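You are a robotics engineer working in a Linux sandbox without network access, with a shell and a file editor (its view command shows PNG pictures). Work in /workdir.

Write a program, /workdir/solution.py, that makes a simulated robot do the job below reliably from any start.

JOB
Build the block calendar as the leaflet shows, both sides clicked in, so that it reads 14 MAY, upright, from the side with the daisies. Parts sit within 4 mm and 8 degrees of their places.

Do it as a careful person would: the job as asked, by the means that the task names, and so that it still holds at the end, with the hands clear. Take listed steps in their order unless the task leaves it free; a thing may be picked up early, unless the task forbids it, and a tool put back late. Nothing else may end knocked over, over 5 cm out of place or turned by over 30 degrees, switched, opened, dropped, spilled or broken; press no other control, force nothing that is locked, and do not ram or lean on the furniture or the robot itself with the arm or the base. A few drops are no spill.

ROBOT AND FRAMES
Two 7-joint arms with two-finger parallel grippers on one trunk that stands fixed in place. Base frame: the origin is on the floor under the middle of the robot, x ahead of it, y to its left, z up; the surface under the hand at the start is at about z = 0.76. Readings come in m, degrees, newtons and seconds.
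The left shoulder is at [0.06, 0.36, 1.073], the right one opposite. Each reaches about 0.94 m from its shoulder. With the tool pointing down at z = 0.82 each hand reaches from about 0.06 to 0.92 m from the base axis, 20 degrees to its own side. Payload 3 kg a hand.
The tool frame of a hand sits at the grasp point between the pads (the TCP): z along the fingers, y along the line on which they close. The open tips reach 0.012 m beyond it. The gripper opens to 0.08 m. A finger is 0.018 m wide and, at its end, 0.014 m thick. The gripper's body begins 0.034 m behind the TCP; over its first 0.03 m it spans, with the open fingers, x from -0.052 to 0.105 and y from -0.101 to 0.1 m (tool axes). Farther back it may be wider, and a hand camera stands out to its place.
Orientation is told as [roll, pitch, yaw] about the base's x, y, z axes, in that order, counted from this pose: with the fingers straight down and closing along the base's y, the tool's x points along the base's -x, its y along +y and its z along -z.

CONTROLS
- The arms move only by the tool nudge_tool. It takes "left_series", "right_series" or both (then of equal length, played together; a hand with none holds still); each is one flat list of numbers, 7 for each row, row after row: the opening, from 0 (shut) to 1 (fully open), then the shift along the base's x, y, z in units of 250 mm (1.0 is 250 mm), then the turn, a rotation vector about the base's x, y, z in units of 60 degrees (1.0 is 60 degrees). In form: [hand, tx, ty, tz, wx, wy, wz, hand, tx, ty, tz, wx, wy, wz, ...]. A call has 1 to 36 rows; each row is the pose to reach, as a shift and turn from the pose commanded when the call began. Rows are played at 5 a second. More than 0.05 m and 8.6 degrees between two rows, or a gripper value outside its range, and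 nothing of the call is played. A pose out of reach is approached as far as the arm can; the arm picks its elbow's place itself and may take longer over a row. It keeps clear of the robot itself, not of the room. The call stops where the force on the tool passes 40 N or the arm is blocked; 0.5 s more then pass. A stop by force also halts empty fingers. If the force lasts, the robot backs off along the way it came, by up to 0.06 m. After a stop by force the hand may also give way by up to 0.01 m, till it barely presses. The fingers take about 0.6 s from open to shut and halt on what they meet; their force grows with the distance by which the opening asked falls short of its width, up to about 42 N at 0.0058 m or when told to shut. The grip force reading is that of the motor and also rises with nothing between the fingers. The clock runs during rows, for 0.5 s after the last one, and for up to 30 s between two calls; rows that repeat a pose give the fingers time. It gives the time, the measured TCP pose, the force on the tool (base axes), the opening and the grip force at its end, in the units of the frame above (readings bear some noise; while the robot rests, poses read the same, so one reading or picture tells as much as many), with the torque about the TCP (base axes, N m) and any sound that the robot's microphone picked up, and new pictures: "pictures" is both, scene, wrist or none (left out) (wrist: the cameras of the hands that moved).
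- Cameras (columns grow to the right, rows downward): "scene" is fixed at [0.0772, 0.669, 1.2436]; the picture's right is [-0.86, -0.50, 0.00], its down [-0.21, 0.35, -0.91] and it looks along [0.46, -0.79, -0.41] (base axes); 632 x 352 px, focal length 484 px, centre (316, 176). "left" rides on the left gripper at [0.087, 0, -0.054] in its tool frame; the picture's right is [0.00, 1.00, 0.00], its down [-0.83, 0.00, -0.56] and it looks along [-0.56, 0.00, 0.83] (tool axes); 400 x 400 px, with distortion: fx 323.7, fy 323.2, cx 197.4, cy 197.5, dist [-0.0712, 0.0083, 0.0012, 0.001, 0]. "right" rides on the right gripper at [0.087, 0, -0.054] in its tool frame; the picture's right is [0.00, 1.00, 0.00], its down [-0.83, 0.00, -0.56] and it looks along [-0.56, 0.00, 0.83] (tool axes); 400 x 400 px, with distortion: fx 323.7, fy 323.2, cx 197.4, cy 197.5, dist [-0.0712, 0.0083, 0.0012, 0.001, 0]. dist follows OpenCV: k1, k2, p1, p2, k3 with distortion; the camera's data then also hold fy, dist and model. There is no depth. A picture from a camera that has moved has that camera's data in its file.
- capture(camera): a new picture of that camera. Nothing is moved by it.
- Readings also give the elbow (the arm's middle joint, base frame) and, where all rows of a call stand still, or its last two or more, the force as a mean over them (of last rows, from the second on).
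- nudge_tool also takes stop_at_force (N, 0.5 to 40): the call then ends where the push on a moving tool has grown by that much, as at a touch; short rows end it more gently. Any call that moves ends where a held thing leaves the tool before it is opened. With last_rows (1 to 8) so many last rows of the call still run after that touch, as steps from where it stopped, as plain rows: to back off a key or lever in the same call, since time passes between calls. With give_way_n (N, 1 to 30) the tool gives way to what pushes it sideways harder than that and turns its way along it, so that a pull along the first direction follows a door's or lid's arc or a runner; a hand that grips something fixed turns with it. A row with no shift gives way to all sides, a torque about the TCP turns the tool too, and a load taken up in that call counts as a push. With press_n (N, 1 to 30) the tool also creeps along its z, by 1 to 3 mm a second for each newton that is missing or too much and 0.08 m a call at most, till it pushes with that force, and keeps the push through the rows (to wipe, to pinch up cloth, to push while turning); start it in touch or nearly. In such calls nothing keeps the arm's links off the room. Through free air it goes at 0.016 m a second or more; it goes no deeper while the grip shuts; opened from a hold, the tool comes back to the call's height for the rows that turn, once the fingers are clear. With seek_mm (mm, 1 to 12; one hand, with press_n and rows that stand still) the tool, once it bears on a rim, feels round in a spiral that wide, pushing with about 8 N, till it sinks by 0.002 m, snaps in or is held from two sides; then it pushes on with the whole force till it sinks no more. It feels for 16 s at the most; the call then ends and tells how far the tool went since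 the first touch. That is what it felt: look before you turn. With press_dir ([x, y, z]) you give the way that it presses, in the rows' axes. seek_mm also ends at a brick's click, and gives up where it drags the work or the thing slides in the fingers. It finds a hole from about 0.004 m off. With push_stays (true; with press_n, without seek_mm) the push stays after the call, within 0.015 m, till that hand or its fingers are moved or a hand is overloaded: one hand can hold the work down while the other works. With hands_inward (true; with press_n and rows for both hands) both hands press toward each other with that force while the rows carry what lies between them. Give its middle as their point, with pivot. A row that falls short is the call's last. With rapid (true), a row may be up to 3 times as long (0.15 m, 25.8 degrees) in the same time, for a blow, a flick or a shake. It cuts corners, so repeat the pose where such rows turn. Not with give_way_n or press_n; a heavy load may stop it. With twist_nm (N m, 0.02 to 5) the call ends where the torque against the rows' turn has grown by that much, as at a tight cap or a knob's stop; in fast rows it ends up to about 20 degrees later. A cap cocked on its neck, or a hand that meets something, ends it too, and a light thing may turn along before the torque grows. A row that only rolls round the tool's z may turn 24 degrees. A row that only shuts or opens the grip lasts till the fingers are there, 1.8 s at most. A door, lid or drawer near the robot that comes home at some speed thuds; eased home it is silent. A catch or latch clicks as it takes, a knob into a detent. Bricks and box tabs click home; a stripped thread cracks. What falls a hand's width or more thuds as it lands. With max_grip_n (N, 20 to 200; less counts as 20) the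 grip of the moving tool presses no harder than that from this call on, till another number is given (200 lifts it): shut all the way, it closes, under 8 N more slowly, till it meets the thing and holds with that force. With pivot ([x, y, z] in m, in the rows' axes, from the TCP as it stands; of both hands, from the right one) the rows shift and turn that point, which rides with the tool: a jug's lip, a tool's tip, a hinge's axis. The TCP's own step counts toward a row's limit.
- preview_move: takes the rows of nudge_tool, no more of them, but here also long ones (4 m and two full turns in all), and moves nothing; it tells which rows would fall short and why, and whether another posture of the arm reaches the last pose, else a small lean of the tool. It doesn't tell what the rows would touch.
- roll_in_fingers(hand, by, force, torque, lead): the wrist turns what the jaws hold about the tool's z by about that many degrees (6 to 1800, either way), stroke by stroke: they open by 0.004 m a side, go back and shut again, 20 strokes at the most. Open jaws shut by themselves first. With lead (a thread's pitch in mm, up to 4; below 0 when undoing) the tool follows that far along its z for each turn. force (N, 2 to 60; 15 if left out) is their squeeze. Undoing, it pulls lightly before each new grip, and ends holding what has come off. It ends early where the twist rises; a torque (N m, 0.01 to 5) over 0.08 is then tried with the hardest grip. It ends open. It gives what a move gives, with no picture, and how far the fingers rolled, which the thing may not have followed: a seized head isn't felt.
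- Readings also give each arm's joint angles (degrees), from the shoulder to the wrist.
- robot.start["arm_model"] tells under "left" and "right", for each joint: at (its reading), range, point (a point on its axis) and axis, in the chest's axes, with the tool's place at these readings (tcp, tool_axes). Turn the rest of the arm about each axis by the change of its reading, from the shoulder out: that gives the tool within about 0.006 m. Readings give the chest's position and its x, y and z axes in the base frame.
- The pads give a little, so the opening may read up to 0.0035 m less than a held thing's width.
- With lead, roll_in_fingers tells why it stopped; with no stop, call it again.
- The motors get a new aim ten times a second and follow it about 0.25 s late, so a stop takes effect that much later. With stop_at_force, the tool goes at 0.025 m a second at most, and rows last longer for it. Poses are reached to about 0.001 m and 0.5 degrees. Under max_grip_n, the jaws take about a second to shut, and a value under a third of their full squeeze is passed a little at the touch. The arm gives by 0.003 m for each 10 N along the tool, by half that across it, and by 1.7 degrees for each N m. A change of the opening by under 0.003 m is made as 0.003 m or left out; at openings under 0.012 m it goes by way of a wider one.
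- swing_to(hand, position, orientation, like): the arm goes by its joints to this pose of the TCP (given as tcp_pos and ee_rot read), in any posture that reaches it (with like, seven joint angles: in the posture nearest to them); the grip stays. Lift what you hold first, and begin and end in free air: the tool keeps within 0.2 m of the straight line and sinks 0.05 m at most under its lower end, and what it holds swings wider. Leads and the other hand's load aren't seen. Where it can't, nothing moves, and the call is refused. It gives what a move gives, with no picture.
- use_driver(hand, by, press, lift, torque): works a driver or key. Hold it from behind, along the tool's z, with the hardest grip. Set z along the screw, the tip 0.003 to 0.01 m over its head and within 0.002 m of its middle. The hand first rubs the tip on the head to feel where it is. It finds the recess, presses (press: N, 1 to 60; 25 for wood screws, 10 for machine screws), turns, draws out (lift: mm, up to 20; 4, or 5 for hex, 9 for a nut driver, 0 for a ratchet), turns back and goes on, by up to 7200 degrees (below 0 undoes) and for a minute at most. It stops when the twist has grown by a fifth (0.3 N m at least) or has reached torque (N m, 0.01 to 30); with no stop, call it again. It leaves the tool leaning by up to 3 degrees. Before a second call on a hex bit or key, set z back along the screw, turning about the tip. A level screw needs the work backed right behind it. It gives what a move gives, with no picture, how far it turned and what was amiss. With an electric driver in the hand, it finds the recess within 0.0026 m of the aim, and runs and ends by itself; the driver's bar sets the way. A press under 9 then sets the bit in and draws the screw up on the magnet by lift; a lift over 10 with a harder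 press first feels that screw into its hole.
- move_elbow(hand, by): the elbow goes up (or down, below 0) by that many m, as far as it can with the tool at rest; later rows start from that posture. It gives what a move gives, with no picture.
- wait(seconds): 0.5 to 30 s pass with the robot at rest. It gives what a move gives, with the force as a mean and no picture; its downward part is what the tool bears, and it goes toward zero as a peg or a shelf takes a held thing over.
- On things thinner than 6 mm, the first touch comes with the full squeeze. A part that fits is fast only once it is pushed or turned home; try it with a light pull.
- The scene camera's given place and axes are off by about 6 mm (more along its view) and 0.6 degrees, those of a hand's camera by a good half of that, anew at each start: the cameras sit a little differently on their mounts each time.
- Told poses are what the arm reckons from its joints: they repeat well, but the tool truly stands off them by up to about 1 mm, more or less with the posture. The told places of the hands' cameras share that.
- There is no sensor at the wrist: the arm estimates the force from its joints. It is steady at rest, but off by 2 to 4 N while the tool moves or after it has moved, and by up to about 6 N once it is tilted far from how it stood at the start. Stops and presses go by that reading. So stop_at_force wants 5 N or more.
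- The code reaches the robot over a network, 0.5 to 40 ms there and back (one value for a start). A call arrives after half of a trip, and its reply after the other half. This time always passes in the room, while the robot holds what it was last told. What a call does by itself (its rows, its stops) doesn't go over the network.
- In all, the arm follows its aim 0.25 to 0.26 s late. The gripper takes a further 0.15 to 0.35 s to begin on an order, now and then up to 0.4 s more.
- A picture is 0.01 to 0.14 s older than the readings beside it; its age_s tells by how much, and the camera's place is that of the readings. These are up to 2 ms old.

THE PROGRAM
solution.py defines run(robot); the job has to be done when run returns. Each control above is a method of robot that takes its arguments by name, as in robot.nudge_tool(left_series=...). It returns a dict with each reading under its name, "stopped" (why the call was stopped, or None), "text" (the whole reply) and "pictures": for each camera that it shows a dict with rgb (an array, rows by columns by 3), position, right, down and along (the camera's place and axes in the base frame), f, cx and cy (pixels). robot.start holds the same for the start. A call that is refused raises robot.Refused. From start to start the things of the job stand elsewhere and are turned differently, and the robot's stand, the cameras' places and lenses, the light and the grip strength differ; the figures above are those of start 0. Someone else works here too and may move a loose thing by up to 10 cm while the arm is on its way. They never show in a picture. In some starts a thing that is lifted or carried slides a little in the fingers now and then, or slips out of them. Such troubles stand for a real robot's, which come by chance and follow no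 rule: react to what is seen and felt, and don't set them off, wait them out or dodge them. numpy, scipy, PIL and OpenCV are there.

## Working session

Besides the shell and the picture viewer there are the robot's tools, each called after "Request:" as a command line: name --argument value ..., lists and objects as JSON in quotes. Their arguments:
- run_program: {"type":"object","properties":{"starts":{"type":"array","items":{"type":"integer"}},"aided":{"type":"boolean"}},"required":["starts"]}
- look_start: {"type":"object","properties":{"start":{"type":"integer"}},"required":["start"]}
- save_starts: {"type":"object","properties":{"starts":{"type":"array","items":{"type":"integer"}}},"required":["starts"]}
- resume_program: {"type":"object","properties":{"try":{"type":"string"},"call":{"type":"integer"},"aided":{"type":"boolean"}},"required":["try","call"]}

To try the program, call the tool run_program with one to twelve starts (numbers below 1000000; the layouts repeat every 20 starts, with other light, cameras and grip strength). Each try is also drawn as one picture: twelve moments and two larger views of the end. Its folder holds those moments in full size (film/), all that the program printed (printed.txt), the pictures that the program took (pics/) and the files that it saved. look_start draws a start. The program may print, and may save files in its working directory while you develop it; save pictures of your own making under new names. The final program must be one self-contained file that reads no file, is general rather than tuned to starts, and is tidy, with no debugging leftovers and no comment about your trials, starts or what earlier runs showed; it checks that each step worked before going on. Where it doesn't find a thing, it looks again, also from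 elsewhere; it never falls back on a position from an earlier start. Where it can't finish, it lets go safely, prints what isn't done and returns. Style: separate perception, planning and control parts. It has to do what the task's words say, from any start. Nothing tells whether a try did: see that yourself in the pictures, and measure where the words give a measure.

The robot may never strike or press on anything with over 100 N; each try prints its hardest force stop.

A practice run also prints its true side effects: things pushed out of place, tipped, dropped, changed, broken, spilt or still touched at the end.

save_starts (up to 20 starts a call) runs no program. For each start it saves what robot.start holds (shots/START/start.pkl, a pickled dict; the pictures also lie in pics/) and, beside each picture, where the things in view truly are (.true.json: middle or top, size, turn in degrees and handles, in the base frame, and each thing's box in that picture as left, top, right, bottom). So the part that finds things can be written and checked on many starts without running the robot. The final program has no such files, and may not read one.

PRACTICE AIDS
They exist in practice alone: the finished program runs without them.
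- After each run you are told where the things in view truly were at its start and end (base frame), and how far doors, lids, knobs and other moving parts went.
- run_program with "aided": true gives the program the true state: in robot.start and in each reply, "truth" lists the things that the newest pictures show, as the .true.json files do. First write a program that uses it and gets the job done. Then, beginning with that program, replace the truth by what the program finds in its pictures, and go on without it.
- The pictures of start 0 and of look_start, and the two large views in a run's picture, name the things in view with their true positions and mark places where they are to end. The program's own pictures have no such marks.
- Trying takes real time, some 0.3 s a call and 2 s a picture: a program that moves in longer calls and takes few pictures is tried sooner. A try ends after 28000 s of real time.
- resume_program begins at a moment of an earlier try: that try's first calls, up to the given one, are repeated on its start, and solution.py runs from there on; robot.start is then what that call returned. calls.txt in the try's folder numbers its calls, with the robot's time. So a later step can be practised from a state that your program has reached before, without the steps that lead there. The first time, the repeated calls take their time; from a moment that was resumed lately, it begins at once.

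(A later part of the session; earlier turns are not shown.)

```bash
cd /workdir && cat src/20_percept.py src/22_mount.py src/23_marks.py src/24_find.py
```

```text
# ======================================================================================
# Perception
# ======================================================================================

# Colours as (log red/green, log blue/green), with their spread along and across the hue.
COLOURS = {
    "teal": (-0.42, -0.10, 0.11, 0.08), "cream": (0.05, -0.12, 0.10, 0.07),
    "wood": (0.24, -0.39, 0.11, 0.06), "green": (-0.39, -0.62, 0.18, 0.10),
    "orange": (0.46, -0.76, 0.15, 0.08), "yellow": (0.15, -1.05, 0.28, 0.09),
    "pink": (0.47, 0.04, 0.14, 0.08), "blue": (-0.46, 0.30, 0.14, 0.08),
    "purple": (0.42, 0.68, 0.22, 0.10),
}
# What a colour may pass for where it is thin or in glare, and how much that counts.
LOOKALIKES = [("orange", "wood", 0.5), ("pink", "cream", 0.3), ("wood", "cream", 0.3),
              ("yellow", "cream", 0.25)]


def camera_pose(shot):
    """The place that a picture's camera is told to have: x right, y down, z along its view."""
    axes = np.column_stack([shot["right"], shot["down"], shot["along"]])
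    return pose(shot["position"], Rotation.from_matrix(axes).as_matrix())


class Picture:
    """A picture of a hand's camera, freed of distortion."""

    def __init__(self, shot, mount, tool, gap):
        lens = np.array([[shot["f"], 0, shot["cx"]], [0, shot.get("fy", shot["f"]), shot["cy"]],
                         [0, 0, 1.0]])
        height, width = shot["rgb"].shape[:2]
        maps = cv2.initUndistortRectifyMap(lens, np.array(shot.get("dist", np.zeros(5))), None,
                                           lens, (width, height), cv2.CV_32FC1)
        self.rgb = cv2.remap(shot["rgb"].astype(np.float32), *maps, cv2.INTER_CUBIC,
                             borderMode=cv2.BORDER_REPLICATE).clip(0, 255)
        self.told = camera_pose(shot)
        self.lens, self.size, self.tool, self.mount = lens, np.array([width, height]), tool, mount
        self.fingers = finger_boxes(gap).moved(tool)
        self._likeness = None

    @property
    def camera(self):
        return self.told @ self.mount.correction

    def homogeneous(self, points):
        camera = self.camera
        return (np.asarray(points) - camera[:3, 3]) @ camera[:3, :3] @ self.lens.T

    def project(self, points):
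        scaled = self.homogeneous(points)
        return scaled[..., :2] / np.maximum(scaled[..., 2:], 1e-3)

    def on_plane(self, pixels, height):
        """Where the pixels' rays meet the level plane at that height."""
        camera = self.camera
        rays = np.insert(pixels, 2, 1.0, axis=1) @ np.linalg.inv(self.lens).T @ camera[:3, :3].T
        return camera[:3, 3] + rays * ((height - camera[2, 3]) / np.minimum(rays[:, 2:], -1e-3))

    def shows(self, points, blockers=None, border=3):
        """Tells for each point whether it is in the picture and not hidden."""
        pixels = self.project(points)
        seen = ((pixels > border) & (pixels < self.size - 1 - border)).all(1)
        hiders = [self.fingers.grown(self.mount.slack)] + ([blockers] if blockers else [])
        seen[seen] = ~Boxes.union(hiders).hide(points[seen], self.camera[:3, 3])
        return seen

    def likeness(self, colour):
        """For each pixel, how probable it is that it has that colour."""
        if self._likeness is None:
            self._likeness = classify_colours(self.rgb)
        return self._likeness[colour]


def sample(image, pixels, interpolation=cv2.INTER_LINEAR):
    """The image's values at an array of pixels that has at least two leading axes."""
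    grid = pixels.reshape(len(pixels), -1, 2).astype(np.float32)
    values = cv2.remap(image, grid, None, interpolation, borderMode=cv2.BORDER_REPLICATE)
    return values.reshape(pixels.shape[:-1] + image.shape[2:])


def classify_colours(rgb):
    """The colours' probabilities in a picture, whose cast is judged by the board's teal."""
    smooth = np.sqrt(cv2.GaussianBlur(rgb * rgb, (0, 0), 1.2))
    logs = np.log(smooth + 4)
    chroma = np.dstack([logs[..., 0] - logs[..., 1], logs[..., 2] - logs[..., 1]])
    cast = chroma - np.float32(COLOURS["teal"][:2])
    board = (np.abs(cast) < 0.2).all(2) & (smooth[..., 1] > 25) & (smooth[..., 1] < 245)
    if board.sum() > 3000:
        chroma -= 0.7 * np.median(cast[board], axis=0)
    noise = (2.5 / (smooth[..., 1] + 4)) ** 2
    glare = 0.1 * np.clip((smooth.max(2) - 235) / 20, 0, 1)
    scores = {}
    for name, (red, blue, along, across) in COLOURS.items():
        hue = unit(np.float32([red, blue]))
        offset = chroma - np.float32([red, blue])
        radial, lateral = offset @ hue, offset @ np.float32([-hue[1], hue[0]])
        misfit = (radial ** 2 / (along ** 2 + noise + glare * (radial < 0) * (red ** 2 + blue ** 2))
                  + lateral ** 2 / (across ** 2 + noise + 0.1 * glare))
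        scores[name] = (1 + misfit / 8) ** -5
    total = sum(scores.values()) + 0.002
    likeness = {name: (score / total).astype(np.float32) for name, score in scores.items()}
    for name, other, share in LOOKALIKES:
        likeness[name] = likeness[name] + np.float32(share * scores[other] / total)
    return likeness


def spread(shift, spin, axes=np.eye(3)):
    """The uncertainty of a pose: millimetres along and degrees about the given axes."""
    scales = np.concatenate([np.broadcast_to(shift, 3) * MM, np.radians(np.broadcast_to(spin, 3))])
    return np.kron(np.eye(2), axes) * scales


class Traces:
    """The contrast across short pieces of a shape's edges, as the pictures show it."""

    STEP = 0.5
    PIECE = 14
    SAMPLES = np.linspace(-0.9, 0.9, 9)

    def __init__(self, shape, frame, pictures, blockers, reach):
        self.offsets = np.arange(-reach, reach + self.STEP / 2, self.STEP)
        blockers = Boxes.union([shape.solids.moved(frame), blockers])
        found = [self._trace(shape, frame, picture, blockers) for picture in pictures]
        self.slopes, self.contrast, self.weights = (np.concatenate(field) for field in zip(*found))

    def _trace(self, shape, frame, picture, blockers):
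        ends = apply(frame, shape.edges)
        lengths = np.linalg.norm(np.diff(picture.project(ends), axis=1)[:, 0], axis=1)
        lengths[(picture.homogeneous(ends)[..., 2] < 0.01).any(1)] = 0
        counts = np.where(lengths < 7, 0, np.clip(np.round(lengths / self.PIECE), 1, 30))
        edge = np.repeat(np.arange(len(ends)), counts.astype(int))
        rank = np.arange(len(edge)) - np.searchsorted(edge, edge)
        share = (1 - 4 / lengths[edge]) / counts[edge]
        along = (2 / lengths[edge])[:, None] + share[:, None] * (
            rank[:, None] + 0.5 + self.SAMPLES / 2)
        points = ends[edge, :1] + along[..., None] * np.diff(ends, axis=1)[edge]
        seen = picture.shows(points[:, ::4].reshape(-1, 3), blockers).reshape(-1, 3).all(1)
        points = points[seen]
        if not len(points):
            return np.zeros((0, 6)), np.zeros((0, len(self.offsets))), np.zeros(0)

        pixels = picture.project(points)
        way = pixels[:, -1] - pixels[:, 0]
        length = np.linalg.norm(way, axis=1)
        normal = way[:, ::-1] * (-1, 1) / length[:, None]
        steps = np.arange(-2, len(self.offsets) + 2) * self.STEP + self.offsets[0]
        grid = pixels[:, :, None] + normal[:, None, None] * steps[:, None]
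        profile = sample(picture.rgb, grid).mean(1)
        change = np.linalg.norm(profile[:, 4:] - profile[:, :-4], axis=2)
        contrast = change / (3.0 + 0.02 * profile[:, 2:-2].mean(2))

        middle = points[:, len(self.SAMPLES) // 2]
        nudged = picture.project(middle[:, None] + np.eye(3) * 1e-5)
        slope = ((nudged - picture.project(middle)[:, None]) @ normal[..., None])[..., 0] / 1e-5
        slopes = np.hstack([slope, np.cross(middle - frame[:3, 3], slope)])
        return slopes, contrast, np.minimum(length / self.PIECE, 1.2)

    def best_twist(self, uncertainty):
        """Tries a grid of poses for the one that lays the most edge on contrast."""
        effect = self.slopes @ uncertainty
        directions = np.linalg.svd(effect * self.weights[:, None], full_matrices=False)[2][:3]
        grids = []
        for direction in directions:
            pixels = max(np.percentile(np.abs(effect @ direction), 85), 1e-3)
            count = int(min(2.5 * pixels, self.offsets[-1]) / 1.2)
            grids.append(np.arange(-count, count + 1) * 1.2 / pixels)
        trials = np.stack(np.meshgrid(*grids), -1).reshape(-1, 3) @ directions
        merit = np.pad(self.contrast / (self.contrast + 4), ((0, 0), (1, 1)), constant_values=0.2)
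        index = (trials @ effect.T - self.offsets[0]) / self.STEP + 1.5
        index = np.clip(index, 0, merit.shape[1] - 1).astype(int)
        score = merit[np.arange(len(merit)), index] @ self.weights / self.weights.sum()
        return uncertainty @ trials[np.argmax(score - 0.004 * (trials ** 2).sum(1))]

    def matches(self, twist, tolerance):
        """For each piece the place and the strength of the peak that fits this twist best."""
        before, peak, after = self.contrast[:, :-2], self.contrast[:, 1:-1], self.contrast[:, 2:]
        places = self.offsets[1:-1] + self.STEP / 2 * (before - after) / np.minimum(
            before - 2 * peak + after, -1e-6)
        strength = np.where((peak > before) & (peak >= after), np.clip((peak - 1) / 2, 0, 1), 0)
        nearness = np.exp(-0.5 * ((places - (self.slopes @ twist)[:, None]) / tolerance) ** 2)
        best = np.arange(len(peak)), np.argmax(strength * np.sqrt(peak) * nearness, axis=1)
        return places[best], strength[best]


class Sighting:
    """A fitted pose.

    support: the share of the visible edges that the pictures bear out
    length: how many pieces of edge are visible
    colour: the share of the visible faces that has the part's colour
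    """

    def __init__(self, frame, support=0.0, length=0.0, information=np.zeros((6, 6))):
        self.pose, self.support, self.length, self.information = frame, support, length, information
        self.colour = self.in_view = 0.0

    @property
    def merit(self):
        return self.support * min(self.colour / 0.6, 1.0) * min(self.in_view / 0.5, 1.0)


def fit_edges(shape, guess, pictures, uncertainty, blockers, reach=14):
    """The pose near the guess at which the shape's edges lie on those in the pictures."""
    traces = Traces(shape, guess, pictures, blockers, reach)
    if len(traces.weights) < 6:
        return Sighting(guess)
    frame = twisted(guess, traces.best_twist(uncertainty))
    prior = np.linalg.inv(uncertainty @ uncertainty.T)
    for tolerance in (2.5, 1.5, 1.0):
        traces = Traces(shape, frame, pictures, blockers, 5)
        if len(traces.weights) < 6:
            return Sighting(guess)
        twist, drift = np.zeros(6), twist_between(guess, frame)
        for _ in range(4):
            places, strength = traces.matches(twist, tolerance)
            misfit = (places - traces.slopes @ twist) / tolerance
            weights = traces.weights * strength / (1 + (2 * misfit) ** 2) ** 1.5 / 0.6 ** 2
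            information = traces.slopes.T @ (traces.slopes * weights[:, None])
            twist = np.linalg.solve(information + prior,
                                    traces.slopes.T @ (weights * places) - prior @ drift)
        frame = twisted(frame, twist)
    borne_out = np.minimum(2 * strength, 1) * (np.abs(places - traces.slopes @ twist) < 1.0)
    length = traces.weights.sum()
    return Sighting(frame, borne_out @ traces.weights / length, length, information)


def colour_share(part, frame, pictures, blockers):
    """How much of what should be the part has its colour, and how much of it is in view."""
    points = apply(frame, part.shape.skin)
    values, in_view = [], 0.0
    for picture in pictures:
        seen = picture.shows(points, blockers)
        if seen.any():
            values.append(sample(picture.likeness(part.colour), picture.project(points[seen])[None]))
            in_view = max(in_view, seen.mean())
    return (float(np.hstack(values).mean()) if values else 0.0), in_view


def colour_candidates(part, rotation, floor, picture, allowed, count=4):
    """Poses of the part, resting in that rotation at any heading, that cover its colour."""
    shape, likeness = part.shape, picture.likeness(part.colour)
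    pixels = np.argwhere(likeness[::2, ::2] > 0.3)[:, ::-1] * 2.0
    middle = rotation @ shape.blocks.centres[0]
    centres = picture.on_plane(pixels, floor + shape.depth(rotation) + middle[2])
    pitch = max(2.5 * MM, np.sort(shape.half)[1] / 6)
    cells = np.unique(np.round(centres[allowed(centres), :2] / pitch), axis=0)
    if not len(cells):
        return []
    centres = np.insert(cells * pitch, 2, centres[0, 2], axis=1)
    about_upright = sum(abs((rotation @ same[:3, :3] @ rotation.T)[2, 2] - 1) < 0.01
                        for same in shape.symmetries)
    period = 360 / about_upright
    headings = np.arange(0, period, 6.0)
    base = picture.homogeneous(centres).astype(np.float32)
    scores = np.zeros((len(centres), len(headings)))
    for column, angle in enumerate(headings):
        offsets = (shape.skin - shape.blocks.centres[0]) @ (turn(EZ, angle) @ rotation).T
        scaled = base[:, None] + (offsets @ picture.camera[:3, :3] @ picture.lens.T).astype("f4")
        pixels = scaled[..., :2] / scaled[..., 2:]
        inside = ((pixels > 0) & (pixels < picture.size - 1)).all(2)
        scores[:, column] = np.where(inside, sample(likeness, pixels), 0.25).mean(1)
    found = []
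    while len(found) < count and scores.max() > 0.4:
        row, column = np.unravel_index(scores.argmax(), scores.shape)
        turned = turn(EZ, headings[column]) @ rotation
        found.append(pose(centres[row] - turned @ shape.blocks.centres[0], turned))
        near = np.linalg.norm(centres - centres[row], axis=1) < shape.radius / 4
        alike = np.abs((headings - headings[column] + period / 2) % period - period / 2) < 15
        scores[np.ix_(near, alike)] = 0
    return found


def find_board(pictures):
    """The board's pose from the teal in the pictures, or None if its outline isn't whole."""
    pitch, height = 3 * MM, TABLE_HEIGHT + BOARD_SIZE[2]
    x, y = np.meshgrid(np.arange(0.1, 1.2, pitch), np.arange(-0.8, 0.8, pitch), indexing="ij")
    points = np.stack([x, y, np.full_like(x, height)], -1)
    teal = np.zeros(x.shape, np.float32)
    for picture in pictures:
        seen = picture.shows(points.reshape(-1, 3)).reshape(x.shape)
        teal = np.maximum(teal, seen * sample(picture.likeness("teal"), picture.project(points)))
    mask = cv2.morphologyEx(np.uint8(teal > 0.5), cv2.MORPH_OPEN, np.ones((5, 5), np.uint8))
    count, labels, stats, _ = cv2.connectedComponentsWithStats(mask)
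    if count < 2:
        return None
    patch = points[labels == 1 + stats[1:, cv2.CC_STAT_AREA].argmax()][:, :2]
    corners = cv2.boxPoints(cv2.minAreaRect(np.float32(patch / MM))) * MM
    short, long = sorted(np.diff(corners[:3], axis=0), key=np.linalg.norm)
    if np.abs(np.linalg.norm([long, short], axis=1) - BOARD_SIZE[:2]).max() > 0.025:
        return None
    right = unit(long) * -np.sign(long[1])
    return pose((*corners.mean(0), height), turn(EZ, heading(right)))


class Mount:
    """How a hand's camera truly sits: a correction to the place that it is told to have."""

    def __init__(self):
        self.correction = np.eye(4)
        self.slack = 6 * MM

    def calibrate(self, pictures, scene):
        """Makes pictures of the plinth from different sides agree. Returns its pose, or None."""
        plinth, blockers = scene.poses[PLINTH], scene.things(without=[PLINTH])
        prior = np.linalg.inv(np.diag(np.concatenate([
            np.diag(spread((4, 4, 8), 0.6)), np.diag(spread((20, 20, 1), (0.15, 0.15, 10)))]))) ** 2
        level = BASE.resting(turn(EZ, heading(plinth[:, 0])), *plinth[:2, 3], scene.floor)
        for doubt, reach in ((spread(5, (1, 1, 2)), 24), (spread(1.5, 1), 8), (spread(1, 1), 6)):
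            fits = [(picture, fit_edges(BASE, plinth, [picture], doubt, blockers, reach))
                    for picture in pictures]
            terms = [self._equations(picture, fit, plinth) for picture, fit in fits
                     if fit.support > 0.5]
            if len(terms) < 4:
                break
            slopes, misfits = (np.array(field) for field in zip(*terms))
            drift = np.concatenate([twist_between(np.eye(4), self.correction),
                                    twist_between(level, plinth)])
            weights = np.ones(len(terms))
            for _ in range(5):
                change = np.linalg.solve(
                    np.einsum("n,nij,nik->jk", weights, slopes, slopes) + prior,
                    np.einsum("n,nij,ni->j", weights, slopes, misfits) - prior @ drift)
                left_over = np.linalg.norm(misfits - slopes @ change, axis=1)
                weights = 1 / (1 + (left_over / 4) ** 2)
            self.correction = self.correction @ twisted(np.eye(4), change[:6])
            plinth = twisted(plinth, change[6:])
        else:
            if (left_over < 5).sum() >= max(4, len(pictures) - 2):
                self.slack = 1.5 * MM
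                return plinth
        self.correction = np.eye(4)
        return None

    @staticmethod
    def _equations(picture, fit, plinth):
        """How one sighting depends on the mount's and the plinth's errors, in its own sigmas."""
        axes, eye = picture.camera[:3, :3], picture.camera[:3, 3]
        lever = np.cross(axes.T, plinth[:3, 3] - eye).T
        effect = np.block([[axes, lever], [np.zeros((3, 3)), axes]])
        scatter = np.linalg.inv(fit.information + np.eye(6)) + spread(0.25, 0.1) ** 2
        weight = np.linalg.inv(np.linalg.cholesky(scatter))
        return weight @ np.hstack([-effect, np.eye(6)]), weight @ twist_between(plinth, fit.pose)


DIGITS = """
....+++.... .....++.... ....+++.... ....+++.... ......+++.. ....+++.... .+++++++++.
..+#####... ...+###.... ..+#####+.. ..######+.. .....####.. ...#####+.. .#########.
..###+###.. ..#####.... .+##+++##+. .+##++###.. ....+####.. ..##+.+##.. .++++++###.
.+##...##.. .+#++##.... .+##...##+. .##+...##+. ....#####.. .+##...+... .......##..
.##+...##+. ....+##.... .......##+. .......##+. ...+#++##.. .##+....... ......+#+..
.##+...##+. ....+##.... ......+##+. ......###.. ...#+.+##.. .##++##+... ......##...
.##+...###. ....+##.... .....+###.. ....####... ..##..+##.. .########.. .....##+...
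.##+...###. ....+##.... ....+###... ....####+.. .+#+..+##.. .###...##+. ....+##....
.##+...##+. ....+##.... ...+##+.... .......##+. .##...###.. .##+...###. ....##+....
.##+...##+. ....+##.... ..+##+..... .......###. +#########+ .##+...+##. ....##.....
.+##...##.. ....+##.... .+##+...... .##+...###. +#########+ .+##...##+. ...+##.....
..##++###.. ..+.+##+... .####+++++. .####+###+. ......+##.. ..###+###.. ...###.....
..+#####... .#########. .#########. ..######+.. ......+##.. ...#####+.. ...###.....
....+++.... .+++++++++. .++++++++.. ....+++.... .......++.. ........... ...++......
"""
MONTHS = """
.....................+.......... ...+++..++...++.++...+..++++++.. .....++........+.......+....+...
....+##...##+...##+..##..+#+.... ...+##+.#+...##.##+..#+.##++++.. .....###.##...+#.##....##..+#+..
....+##+..##+..+###..+#+.##..... ....+#+.#+...##.###..#+.#+...... .....+##.##...##.##....+#++##...
....+###.+##+..+#+#+..####+..... .....#+.#+...##.###+.#+.##...... ......##.##...##.##.....####....
....+###+###+..##+##...###...... .....#+.#+...##.#++#+#+.#####+.. ......##.##...##.##......##+....
....+#+###+#+.+##+##...##+...... .....#+.#+...#+.#+.###+.##...... ......##.##...##.##......##.....
....+#+###+##.###+##+..##....... .+#++#+.##..+#+.#+..##+.##...... ...+++##.##+.+##.##+.....##.....
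....+#++##+##+##...##..##+...... .+####..+####+..#+..+#+.######.. ...####+.+#####+.####++..##.....
.....+..+..+++++...++..++....... ................................ ....+++....+++....+++++...+.....
"""


def glyphs(names, cell, drawing):
    """The drawn glyphs by name, each as its pixel's size and its picture, two pixels a cell."""
    columns = zip(*(line.split() for line in drawing.strip().splitlines()))
    inks = [np.float32([[".+#".index(sign) for sign in row] for row in rows]) for rows in columns]
    return {name: (cell / 2, cv2.resize(-ink, None, fx=2, fy=2)) for name, ink in zip(names, inks)}


GLYPHS = {**glyphs("0123467", 2 * MM, DIGITS), **glyphs(["MAY", "JUNE", "JULY"], 1 * MM, MONTHS)}


def mark_evidence(shape, frame, mark, picture, blockers):
    """Above 0 where the picture shows the mark on that face, below 0 where it shows another."""
    name, normal, up = mark
    pitch, glyph = GLYPHS[name]
    middle = normal * abs(shape.half @ normal)
    to_eye = apply(inverse(frame), picture.camera[:3, 3]) - middle
    sharpness = pitch * picture.lens[0, 0] * (to_eye @ normal) / (to_eye @ to_eye)
    if sharpness < 0.15:
        return 0.0
    down, across = (np.arange(size + 4) - (size + 3) / 2 for size in glyph.shape)
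    points = apply(frame, middle + pitch * (across[:, None] * np.cross(up, normal)
                                            - down[:, None, None] * up))
    if picture.shows(points[2:-2:4, 2:-2:4].reshape(-1, 3), blockers).mean() < 0.85:
        return 0.0
    patch = sample(picture.rgb, picture.project(points)).sum(2)
    match = cv2.matchTemplate(patch, glyph, cv2.TM_CCOEFF_NORMED).max()
    return min(sharpness / 0.6, 1.0) * (max(match, 0.0) ** 2 - 0.4)


def read_marks(part, frame, pictures, blockers):
    """Turns a fitted pose so that the part's marks are where the pictures show them.

    Returns that pose and its lead over the next best way to turn it.
    """
    options = [frame @ same for same in part.shape.symmetries]
    scores = np.array([sum(mark_evidence(part.shape, option, mark, picture, blockers)
                           for mark in part.marks for picture in pictures) for option in options])
    second, best = np.argsort(scores)[-2:]
    return options[best], scores[best] - max(scores[second], 0.0)


SEEN = 0.5
READ = 0.2


def view_blockers(scene, without):
    return Boxes.union([scene.things(without, "solids"), LEAFLET.moved(scene.board)])


def refine(part, guess, pictures, scene, uncertainty, reach=14):
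    """The part as the pictures show it near the guess."""
    blockers = view_blockers(scene, [part])
    sighting = fit_edges(part.shape, guess, pictures, uncertainty, blockers, reach)
    sighting.colour, sighting.in_view = colour_share(part, sighting.pose, pictures, blockers)
    return sighting


def track(part, guess, pictures, scene):
    """The part near the guess: at rest and level where that fits, else however it stands."""
    level = refine(part, scene.settled(part, guess), pictures, scene,
                   spread((3, 3, 0.4), (0.3, 0.3, 4)))
    if level.support > 0.9:
        return level
    free = refine(part, guess, pictures, scene, spread(3, 6))
    return level if level.merit > free.merit - 0.08 else free


def track_calendar(pictures, scene):
    """The plinth near its known pose, fitted together with the sides that are clicked in."""
    sides = [part for part in scene.built if part.shape is SIDE]
    whole = types.SimpleNamespace(
        edges=np.concatenate([apply(part.place, part.shape.edges) for part in [PLINTH] + sides]),
        solids=Boxes.union(part.shape.solids.moved(part.place) for part in [PLINTH] + sides))
    blockers = view_blockers(scene, [PLINTH] + sides)
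    sighting = fit_edges(whole, scene.settled(PLINTH, scene.poses[PLINTH]), pictures,
                         spread((3, 3, 0.5), (0.2, 0.2, 2)), blockers, 18)
    sighting.colour, in_view = colour_share(PLINTH, sighting.pose, pictures, blockers)
    sighting.in_view = max(in_view, sighting.length / 60)
    return sighting


def track_load(part, guess, picture, scene):
    """The held part. The pads keep it from all but sliding and turning between them."""
    axes = picture.tool[:3, :3]
    near = refine(part, guess, [picture], scene, spread((1.5, 0.4, 1.5), (0.4, 2, 0.4), axes), 18)
    if near.support > 0.85:
        return near
    tries = [refine(part, twisted(guess, np.append(axes @ shift * MM, axes[:, 1] * angle)),
                    [picture], scene, spread((3, 0.4, 3), (0.4, 5, 0.4), axes), 28)
             for shift in ((0, 0, 0), (0, 0, 6), (6, 0, 0), (-6, 0, 0))
             for angle in np.radians((0, 12, -12))]
    best = max(tries, key=lambda sighting: sighting.support)
    return near if near.support > best.support - 0.08 else best


def search(part, pictures, scene):
    """The best sighting of the part lying anywhere on the board, on the plinth or close by."""
    shape, others = part.shape, scene.things([part])
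    slack = max(picture.mount.slack for picture in pictures) / MM
    blockers = view_blockers(scene, [part])
    floors = [(scene.floor, lambda points: scene.within_reach(points, shape.radius))]
    if part is not PLINTH and PLINTH in scene.poses:
        floors += [(scene.poses[PLINTH][2, 3] + height * MM, scene.over_plinth)
                   for height in (0, 12)]
    sightings = []
    for picture, (floor, region) in itertools.product(pictures, floors):
        def allowed(points):
            inside = region(points)
            inside[inside] = ~blockers.hide(points[inside], picture.camera[:3, 3])
            return inside

        for guess in colour_candidates(part, shape.stance, floor, picture, allowed):
            guess = scene.settled(part, guess)
            if shape.blocks.clearance(guess, others)[0] > -(3 + slack) * MM:
                sightings.append(refine(part, guess, pictures, scene,
                                        spread((2 + slack, 2 + slack, slack), (2, 2, 6))))
    return max(sightings, key=lambda sighting: sighting.merit, default=Sighting(np.eye(4)))
```

```bash
cd /workdir && cat src/30_plan_arm.py src/32_plan_route.py src/34_plan_grasp.py
```

```text
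# ======================================================================================
# Planning
# ======================================================================================

def wrapped(angle):
    """An angle in radians, brought within half a turn of zero."""
    return (angle + np.pi) % (2 * np.pi) - np.pi


def tool_yaw(frames):
    """How far each tool pose is turned about the vertical, in radians."""
    turned = frames[..., :3, :3] @ TOOL_DOWN
    return np.arctan2(turned[..., 1, 0] - turned[..., 0, 1], turned[..., 0, 0] + turned[..., 1, 1])


def tool_pose(position, yaw, lean=0.0, sway=0.0):
    """A tool that points down at a yaw, then leans about its y and sways about its x."""
    return pose(position, turn(EZ, yaw) @ TOOL_DOWN @ turn(EY, lean) @ turn(EX, sway))


class Kinematics:
    """An arm's chain of joints. It tells what is in reach with the elbow about upright."""

    USED = np.radians([(-120, 120), (-70, 90), (-60, 60), (34, 167), (-100, 100), (-24, 165),
                       (-199, 109)])

    def __init__(self, model, chest):
        self.points = apply(chest, model["point"])
        self.axes = np.array([chest[:3, :3] @ unit(np.array(axis)) for axis in model["axis"]])
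        self.rest = np.radians(model["at"])
        axes = Rotation.from_matrix(np.array(model["tool_axes"]).T).as_matrix()
        self.tool = chest @ pose(model["tcp"], axes)
        self.shoulder = self.points[0]

    def _bearing(self, frames):
        way = frames[..., :3, 3] - self.shoulder
        return np.arctan2(way[..., 1], way[..., 0])

    def wrist_yaw(self, frames):
        """The tool's yaw, counted the way round that the last joint can turn."""
        middle = (tool_yaw(self.tool) + self._bearing(frames) - self._bearing(self.tool)
                  + np.sign(self.axes[6, 2]) * (self.USED[6].mean() - self.rest[6]))
        return middle + wrapped(tool_yaw(frames) - middle)

    def _forward(self, angles):
        """The tool's rotations, positions and Jacobians."""
        rotation = np.broadcast_to(np.eye(3), (len(angles), 3, 3))
        origin = np.zeros((len(angles), 3))
        axes, points = [], []
        for axis, point, angle in zip(self.axes, self.points, (angles - self.rest).T):
            axes.append(rotation @ axis)
            points.append(rotation @ point + origin)
            skew = np.cross(np.eye(3), axis)
            rotation = rotation @ (np.eye(3) + np.multiply.outer(np.sin(angle), skew)
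                                   + np.multiply.outer(1 - np.cos(angle), skew @ skew))
            origin = points[-1] - rotation @ point
        position = rotation @ self.tool[:3, 3] + origin
        axes, points = np.stack(axes, 1), np.stack(points, 1)
        jacobian = np.concatenate([np.cross(axes, position[:, None] - points), axes], 2)
        return rotation @ self.tool[:3, :3], position, jacobian.transpose(0, 2, 1)

    def solve(self, frames):
        """The joint angles for each pose, and whether they reach it."""
        swing = self._bearing(frames) - self._bearing(self.tool)
        angles = np.tile(np.radians([0.0, 30, 0, 90, 0, 60, 0]), (len(frames), 1))
        angles[:, 0] = self.rest[0] + self.rest[2] + np.sign(self.axes[0, 2]) * swing
        angles[:, 6] = self.rest[6] + np.sign(self.axes[6, 2]) * (
            self.wrist_yaw(frames) - tool_yaw(self.tool) - swing)
        for _ in range(9):
            rotation, position, jacobian = self._forward(angles)
            spin = np.cross(rotation, frames[:, :3, :3], axis=1).sum(2) / 2
            error = np.hstack([frames[:, :3, 3] - position, spin])
            slopes = jacobian.transpose(0, 2, 1)
            step = (slopes @ np.linalg.solve(jacobian @ slopes + 1e-5 * np.eye(6),
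                                             error[..., None]))[..., 0]
            angles += step / np.maximum(np.abs(step).max(1, keepdims=True) / 0.5, 1)
        return angles, np.abs(error).max(1) < 2 * MM

    def room(self, frames):
        """By how many degrees the joints stay within their use; below 0 out of reach."""
        frames = np.asarray(frames).reshape(-1, 4, 4)
        if not len(frames):
            return np.zeros(0)
        angles, reached = self.solve(frames)
        room = np.minimum(angles - self.USED[:, 0], self.USED[:, 1] - angles)
        return np.where(reached, np.degrees(room.min(1)), -90.0)

    def between(self, start, end, shares):
        """Poses on the straight way between two poses, turning as the wrist can."""
        ends = np.array([start, end])
        yaws = self.wrist_yaw(ends)
        spins = Rotation.from_rotvec(np.outer(yaws, EZ))
        tilts = (spins.inv() * Rotation.from_matrix(ends[:, :3, :3] @ TOOL_DOWN)).as_rotvec()
        mix = np.column_stack([1 - shares, shares])
        rotations = Rotation.from_rotvec(np.outer(mix @ yaws, EZ)) * Rotation.from_rotvec(
            mix @ tilts)
        frames = np.tile(np.eye(4), (len(shares), 1, 1))
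        frames[:, :3, :3] = rotations.as_matrix() @ TOOL_DOWN
        frames[:, :3, 3] = mix @ ends[:, :3, 3]
        return frames

    def steps(self, start, end, stride, angle):
        """How many steps of at most that stride and angle the way takes."""
        ends = np.array([start, end])
        yaw = np.degrees(np.abs(np.diff(self.wrist_yaw(ends))[0]))
        own = [turn(EZ, -np.degrees(tool_yaw(frame))) @ frame[:3, :3] for frame in ends]
        tilt = distance_and_angle(pose(rotation=own[0]), pose(rotation=own[1]))[1]
        length = np.linalg.norm(end[:3, 3] - start[:3, 3])
        return max(1, int(np.ceil(max(length / stride, (yaw + tilt) / angle))))

    def along(self, waypoints, stride=0.012, angle=6.0):
        """Closely spaced poses along the waypoints, without the first one."""
        legs = []
        for start, end in zip(waypoints, waypoints[1:]):
            count = self.steps(start, end, stride, angle)
            legs.append(self.between(start, end, np.arange(1, count + 1) / count))
        return np.concatenate(legs)


def plan_route(kinematics, start, goal, body, obstacles, margin=15 * MM):
    """Waypoints that take the body (boxes in the tool's frame) clear of everything, or None."""
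    ends = np.array([start, goal])
    tight = np.minimum(body.clearance(ends, obstacles), margin) - 1.5 * MM
    leeway = min(0.0, kinematics.room(ends).min()) - 4
    for height, retreat in route_options(ends[:, 2, 3].max()):
        bends = [] if height is None else [
            shifted(end, (-retreat, 0, height - end[2, 3])) for end in ends]
        waypoints = [start] + [bend for bend, end in zip(bends, ends)
                               if distance_and_angle(bend, end)[0] > 2 * MM] + [goal]
        frames = kinematics.along(waypoints)
        away = np.linalg.norm(frames[:, None, :3, 3] - ends[:, :3, 3], axis=2)
        wanted = np.minimum((tight + 0.15 * away).min(1), margin)
        if (kinematics.room(frames).min() > leeway
                and (body.clearance(frames, obstacles) >= wanted).all()):
            return waypoints
    return None


def route_options(height):
    """Straight on first; then ever higher, also drawn back toward the robot."""
    yield None, 0.0
    for rise in (0.0, 0.025, 0.05, 0.08, 0.12, 0.17, 0.23):
        for retreat in (0.0, 0.04, 0.1):
            if retreat < rise + 0.01:
                yield height + rise, retreat


def viewpoints(hand, target, distances, obstacles, leans=(-15, 0, 15, 30), sways=(0,)):
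    """All tool poses in reach and clear from which the hand's camera looks at the point."""
    frames = []
    for yaw, lean, sway, distance in itertools.product(range(0, 360, 15), leans, sways, distances):
        frame = tool_pose((0, 0, 0), yaw, lean, sway)
        aimed_at = apply(frame @ hand.camera_on_tool, (0, -0.1 * distance, distance))
        frames.append(shifted(frame, target - aimed_at))
    frames = np.array(frames)
    frames = frames[hand.kinematics.room(frames) > 4]
    return frames[hand.body().clearance(frames, obstacles) > 22 * MM]


def aims_at(hand, target, distance):
    """Tells whether the hand's camera has the point well in its picture, within that distance."""
    x, y, z = apply(inverse(hand.aim @ hand.camera_on_tool), target)
    return 0.6 * distance < z < 1.1 * distance and abs(x) < 0.3 * z and abs(y + 0.1 * z) < 0.3 * z


def effort(hand, frames):
    """About how many seconds the hand takes to each of the poses."""
    yaws = hand.kinematics.wrist_yaw(frames) - hand.kinematics.wrist_yaw(hand.aim)
    return (np.linalg.norm(frames[:, :3, 3] - hand.aim[:3, 3], axis=1) / 0.15
            + np.abs(np.degrees(yaws)) / 35)


def calibration_views(hand, target, obstacles, count=7):
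    """Views of the point that differ as much as they can, in the order of the wrist's turn."""
    frames = viewpoints(hand, target, (0.16, 0.2), obstacles, (-15, 0, 25), (-20, 0, 20))
    if len(frames) < count:
        return []
    rotations = frames[:, :3, :3].reshape(-1, 9)
    chosen = [int(np.argmin(effort(hand, frames)))]
    while len(chosen) < count:
        apart = np.linalg.norm(rotations[:, None] - rotations[chosen], axis=2).min(1)
        chosen.append(int(np.argmax(apart)))
    views = frames[chosen][np.argsort(hand.kinematics.wrist_yaw(frames[chosen]))]
    return views if np.diff(effort(hand, views[[0, -1]])) > 0 else views[::-1]


HOVER = 60 * MM
SLACK = 4 * MM

Transfer = collections.namedtuple("Transfer", "hand grasp width target final")


class Grasps:
    """The ways to hold a shape: tool poses in its frame, with their widths and drawbacks."""

    LEANS = (0, 8, -8, 15, -15, 22, -22, 30, -30, 37, -37, 44, -44, 51, -51)
    OFFSETS = np.array([0, 4, -4, 8, -8, 16, -16, 26, -26, 36, -36, 46, -46]) * MM

    def __init__(self, shape):
        found = [grasp for axes in right_angle_turns() for grasp in self._entering(shape, axes)]
        tools, widths, costs = (np.array(field) for field in zip(*found))
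        clear = HAND_BODY.clearance(tools, shape.blocks) > 3 * MM
        self.tools, self.widths, self.costs = tools[clear], widths[clear], costs[clear]

    def _entering(self, shape, axes):
        """The grasps that close along the axes' y and come in along their z."""
        corners = shape.corners @ axes
        length, width, depth = np.ptp(corners, axis=0)
        if width > WIDEST_GAP - 3 * MM:
            return
        full = min(depth - 2.5 * MM, 0.42 * depth + 4.5 * MM)
        for bite, lean, offset in itertools.product(
                (full, 0.7 * full) if full > 15 * MM else (full,), self.LEANS, self.OFFSETS):
            if abs(offset) > max(length / 2 - 10 * MM, 4.5 * MM):
                continue
            sine, cosine = np.sin(np.radians(lean)), np.cos(np.radians(lean))
            tip = max(12 * cosine + 6 * abs(sine), 10 * cosine + 9 * abs(sine)) * MM
            touch = max(FINGER_REACH - bite / 2, 2 * MM)
            position = (offset - touch * sine, 0, corners[:, 2].min() + bite - tip)
            area = min(bite, 19 * MM) * min(length / 2 + 6 * MM - abs(offset), length, 18 * MM) / MM ** 2
            cost = (150 / area + abs(offset) / (16 * MM) + abs(lean) / 100 + 0.3 * (bite < full)
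                    + 1.5 * (width > WIDEST_GAP - 10 * MM))
            yield pose(axes @ position, axes @ turn(EY, lean)), width, cost

    def costs_at(self, frames, hands, obstacles, wanted=True):
        """The cost of each grasp, by frame, hand and grasp; infinite where it won't do."""
        tools = np.asarray(frames)[:, None] @ self.tools
        costs = np.full((len(frames), len(hands), len(self.tools)), np.inf)
        upright = (tools[..., 2, 2] < -0.4) & (np.abs(tools[..., 2, 1]) < 0.3)
        for width in np.unique(self.widths):
            at, grasp = np.nonzero(upright & wanted & (self.widths == width))
            costs[at, :, grasp] = approach_costs(tools[at, grasp], width + SLACK, hands, obstacles)
        return costs


@functools.lru_cache
def grasps_of(shape):
    return Grasps(shape)


def grasp_costs(part, scene, hands, obstacles):
    """What it costs to take the part where it is, by hand and grasp."""
    grasps = grasps_of(part.shape)
    return grasps.costs_at([scene.poses[part]], hands, obstacles)[0] + grasps.costs


def approach_costs(tools, gap, hands, obstacles):
    """What it costs each hand to come down to each tool pose with the fingers that far apart."""
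    costs = np.full((len(tools), len(hands)), np.inf)
    fingers, index = finger_boxes(gap), np.arange(len(tools))
    room = np.column_stack([hand.kinematics.room(tools) for hand in hands])
    space = np.full(len(tools), Boxes.FAR)
    index = index[room.max(1, initial=-1) > 0]
    for lift in np.linspace(0, HOVER, 4):
        raised = tools[index]
        raised[:, 2, 3] += lift
        space[index] = np.minimum(space[index], HAND_BODY.clearance(raised, obstacles))
        index = index[(space[index] > 3 * MM) & (fingers.clearance(raised, obstacles) > 1.1 * MM)]
    tools, room = tools[index], room[index]
    cramped = finger_boxes(gap + 6 * MM).clearance(tools, obstacles) < 1.1 * MM
    tilt = np.degrees(np.arccos(np.clip(-tools[:, 2, 2], -1, 1)))
    shared = cramped + (tilt / 30) ** 2 + (np.maximum(12 * MM - space[index], 0) / (5 * MM)) ** 2
    costs[index] = np.where(room > 0, shared[:, None] + (np.maximum(20 - room, 0) / 12) ** 2, np.inf)
    return costs


def fits(hand, tool, gap, obstacles):
    """Tells whether the hand can still come to that pose, with less to spare than is planned."""
    return (hand.kinematics.room(tool)[0] > -4 and HAND_BODY.clearance(tool, obstacles)[0] > 1.5 * MM
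            and finger_boxes(gap).clearance(tool, obstacles)[0] > 0)


def widest_gap(tool, width, obstacles):
    """An opening with good room round a part that the hand can come down with, or None."""
    way = [shifted(tool, lift * EZ) for lift in np.linspace(0, 0.75 * HOVER, 4)]
    if HAND_BODY.clearance(way, obstacles).min() > 1.5 * MM:
        for extra, margin in ((16, 1.5), (10, 1.5), (7, 1.0), (4, 0.3)):
            gap = min(width + extra * MM, WIDEST_GAP)
            if finger_boxes(gap).clearance(way, obstacles).min() > margin * MM:
                return gap
    return None


def lift_over(part, target, things):
    """How high above the target the part is well clear of everything."""
    lifts = np.arange(24, 100, 2) * MM
    space = part.shape.blocks.clearance([shifted(target, lift * EZ) for lift in lifts], things)
    return lifts[np.argmax((space > 10 * MM) | (lifts == lifts[-1]))]


def plan_put_down(hand, scene):
    """A pose in which the hand can set down what it holds, as it holds it."""
    part = hand.load.part
    rests = np.array(staging_poses(part, scene, True))
    tools = rests @ inverse(hand.load.pose)
    costs = approach_costs(tools, hand.load.width + SLACK, [hand], scene.obstacles([part]))[:, 0]
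    return rests[np.argmin(np.minimum(costs, 100 + 100 * tools[:, 2, 2]) + effort(hand, tools) / 5)]


def free_spots(part, scene, count):
    """Points on the board, apart from each other, with room for the part to be set down."""
    grid = [(x, y, 0) for x in range(-250, 251, 20) for y in range(-80, 61, 20)]
    points = apply(scene.board, np.array(grid) * MM)
    space = scene.things([part]).distances(points + 10 * MM * EZ).min(1) - part.shape.radius
    near = (scene.poses[part] + scene.poses[PLINTH])[:3, 3] / 2
    merit = np.minimum(space, 0.04) - 0.08 * np.linalg.norm(points - near, axis=1)
    spots = []
    for point in points[np.argsort(-merit)][space[np.argsort(-merit)] > 8 * MM]:
        if len(spots) < count and all(np.linalg.norm(point - spot) > 0.075 for spot in spots):
            spots.append(point)
    return spots


def ways_to_lie(part, rotation):
    """The ways that the part can lie, the one nearest to that rotation first."""
    stances = [part.shape.stance @ same[:3, :3] for same in part.shape.symmetries]
    options = {tuple(np.round(stance[2])): stance for stance in stances}
    return sorted(options.values(), key=lambda option: -option[2] @ rotation[2])


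def staging_poses(part, scene, turn_over=False):
    """Poses for the part to rest in between two grasps; a side may also stand in the rack."""
    stances = ways_to_lie(part, scene.poses[part][:3, :3])[:None if turn_over else 1]
    poses = [part.shape.resting(turn(EZ, angle) @ stance, *spot[:2], scene.floor)
             for spot in free_spots(part, scene, 3 if turn_over else 5)
             for stance in stances for angle in range(0, 360, 30)]
    if part.shape is SIDE:
        others = [frame[:3, 3] for other, frame in scene.poses.items() if other is not part]
        for seat in scene.rack @ np.array(RACK_SEATS):
            if np.linalg.norm(others - seat[:3, 3], axis=1).min() > 0.03:
                poses += part.variants(seat)
    return poses


def tipped(part, frame, floor):
    """Poses on an edge from which the part tips into that pose when it is let go."""
    half, rotation = part.shape.half, frame[:3, :3]
    return [part.shape.resting(turn(rotation[:, axis], angle) @ rotation, *frame[:2, 3], floor)
            for axis in range(3) for angle in (-20, 20)
            if abs(rotation[2, axis]) < 0.1 and np.ptp(np.delete(half, axis)) < 1 * MM]


class TransferPlanner:
    """Finds the next move of a part toward its place: straight there or by way of the board.

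    mishaps: (hand, tool pose) of earlier grasps that went wrong; others are preferred
    """

    REGRASP = 4.0

    def __init__(self, part, scene, hands, mishaps=()):
        self.part, self.scene, self.hands, self.grasps = part, scene, hands, grasps_of(part.shape)
        self.obstacles = Boxes.union([scene.obstacles([part]), scene.calendar_before(part)])
        self.take = grasp_costs(part, scene, hands, scene.obstacles([part]))
        tools = scene.poses[part] @ self.grasps.tools
        for hand, tool in mishaps:
            alike = np.linalg.norm(tools[:, :3, :3] - tool[:3, :3], axis=(1, 2)) < 0.5
            self.take[hands.index(hand), alike] += 1.5
        self.targets = part.variants(scene.set_down(part))
        later = STEPS[STEPS.index(part):]
        in_calendar = [other for other in later if other in scene.poses
                       and scene.over_plinth(scene.poses[other][:3, 3])]
        self.put = self.grasps.costs_at(self.targets, hands, Boxes.union(
            [scene.obstacles([part] + in_calendar), scene.calendar_before(part)]))

    def onward(self):
        """The transfers that lead toward the part's place, the best one first."""
        if not np.isfinite(self.take).any() or not np.isfinite(self.put).any():
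            return []
        found = self._ranked(self.take + self.put, self.targets, True)
        if not found or found[0][0] > self.take.min() + self.put.min() + self.REGRASP + 1.5:
            found += self._by_the_board(False)
        if not found:
            found = self._by_the_board(True)
        return [transfer for _, transfer in sorted(found, key=lambda pair: pair[0])]

    def aside(self):
        """The transfers to a spot from which the part can be fetched when its turn comes."""
        return [transfer for _, transfer in self._by_the_board(False, 50.0)]

    def _costs(self, frames, wanted=True):
        return self.grasps.costs_at(frames, self.hands, self.obstacles, wanted)

    def _ranked(self, costs, targets, final, count=12):
        """The cheapest (cost, transfer) pairs from costs by target, hand and grasp."""
        order = np.argsort(costs, axis=None)[:count]
        return [(costs[at, hand, grasp], Transfer(
            self.hands[hand], self.grasps.tools[grasp], self.grasps.widths[grasp], targets[at],
            final)) for at, hand, grasp in zip(*np.unravel_index(order, costs.shape))
                if np.isfinite(costs[at, hand, grasp])]

    def _by_the_board(self, turn_over, dead_end=np.inf):
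        """Works back from the place, grasp by grasp, through the poses the part can rest in."""
        rests = staging_poses(self.part, self.scene, turn_over)
        if not rests:
            return []
        to_go = self.put.min(0)
        at_rest = self._costs(rests, turn_over | np.isfinite(np.minimum(self.take, to_go)).any(0))
        releases, settles, letting_go = rests, np.arange(len(rests)), at_rest
        edges = [(edge, index) for index, rest in enumerate(rests)
                 for edge in tipped(self.part, rest, self.scene.floor) if turn_over]
        if edges:
            frames, indices = zip(*edges)
            releases, settles = rests + list(frames), np.append(settles, indices)
            letting_go = np.concatenate([at_rest, self._costs(frames) + 0.5])
        for _ in range(5):
            onward = np.minimum((at_rest + self.grasps.costs + to_go).min((1, 2)), dead_end)
            through = letting_go + onward[settles, None, None] + self.REGRASP
            to_go = np.minimum(to_go, through.min(0))
        return self._ranked(self.take + through, releases, False)


def in_the_way(part, scene, hands):
    """A part to be set aside before this one is fitted, or None.

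    That is one that lies in the calendar too early, one that the growing calendar would hem
    in, or one that keeps the hands from this part.
    """
    later = [other for other in STEPS[STEPS.index(part) + 1:] if other in scene.poses]
    for other in reversed(later):
        if scene.over_plinth(scene.poses[other][:3, 3]) and other not in scene.built:
            return other
    for other in later:
        if other not in scene.built and other.shape is not SIDE:
            turn_come = Boxes.union([scene.obstacles(STEPS[:STEPS.index(other) + 1]),
                                     scene.calendar_before(other)])
            then = grasp_costs(other, scene, hands, turn_come).min()
            if then > 5 and grasp_costs(other, scene, hands, scene.obstacles([other])).min() < then - 2:
                return other
    if not np.isfinite(grasp_costs(part, scene, hands, scene.obstacles([part]))).any():
        for other in later:
            if np.isfinite(grasp_costs(part, scene, hands, scene.obstacles([part, other]))).any():
                return other
    return None


Push = collections.namedtuple("Push", "hand gap tool")


def push_ends(part, scene, tool):
    """Where a push starts and ends, from the tool's pose for a bar at the plinth's middle."""
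    plinth = scene.poses[PLINTH]
    corners = apply(inverse(plinth) @ scene.poses[part], BAR.corners)
    return [plinth @ shifted(tool, (corners[:, 0].mean(), y, 0))
            for y in (corners[:, 1].min() - 3 * MM, part.place[1, 3] - BAR.half[1])]


def plan_push(part, scene, hands):
    """The best way to push a bar back into its place with the back of a finger, or None."""
    obstacles, options = scene.obstacles([part]), []
    for gap, yaw, lean in itertools.product((0.03, 0.05, 0.065, 0.08), (0, 180), Grasps.LEANS[:7]):
        tool = tool_pose((0, -gap / 2 - FINGER_THICKNESS, 15.5 * MM), yaw, lean)
        tool[0, 3] -= tool[0, 2] * 7 * MM
        start, end = push_ends(part, scene, tool)
        way = np.array([start, (start + end) / 2, end])
        costs = approach_costs(way, gap, hands, obstacles).max(0) + abs(lean) / 20
        options += [(cost + effort(hand, way[:1])[0] / 20, Push(hand, gap, tool))
                    for cost, hand in zip(costs, hands) if np.isfinite(cost)]
    return min(options, key=lambda option: option[0], default=(0, None))[1]
```

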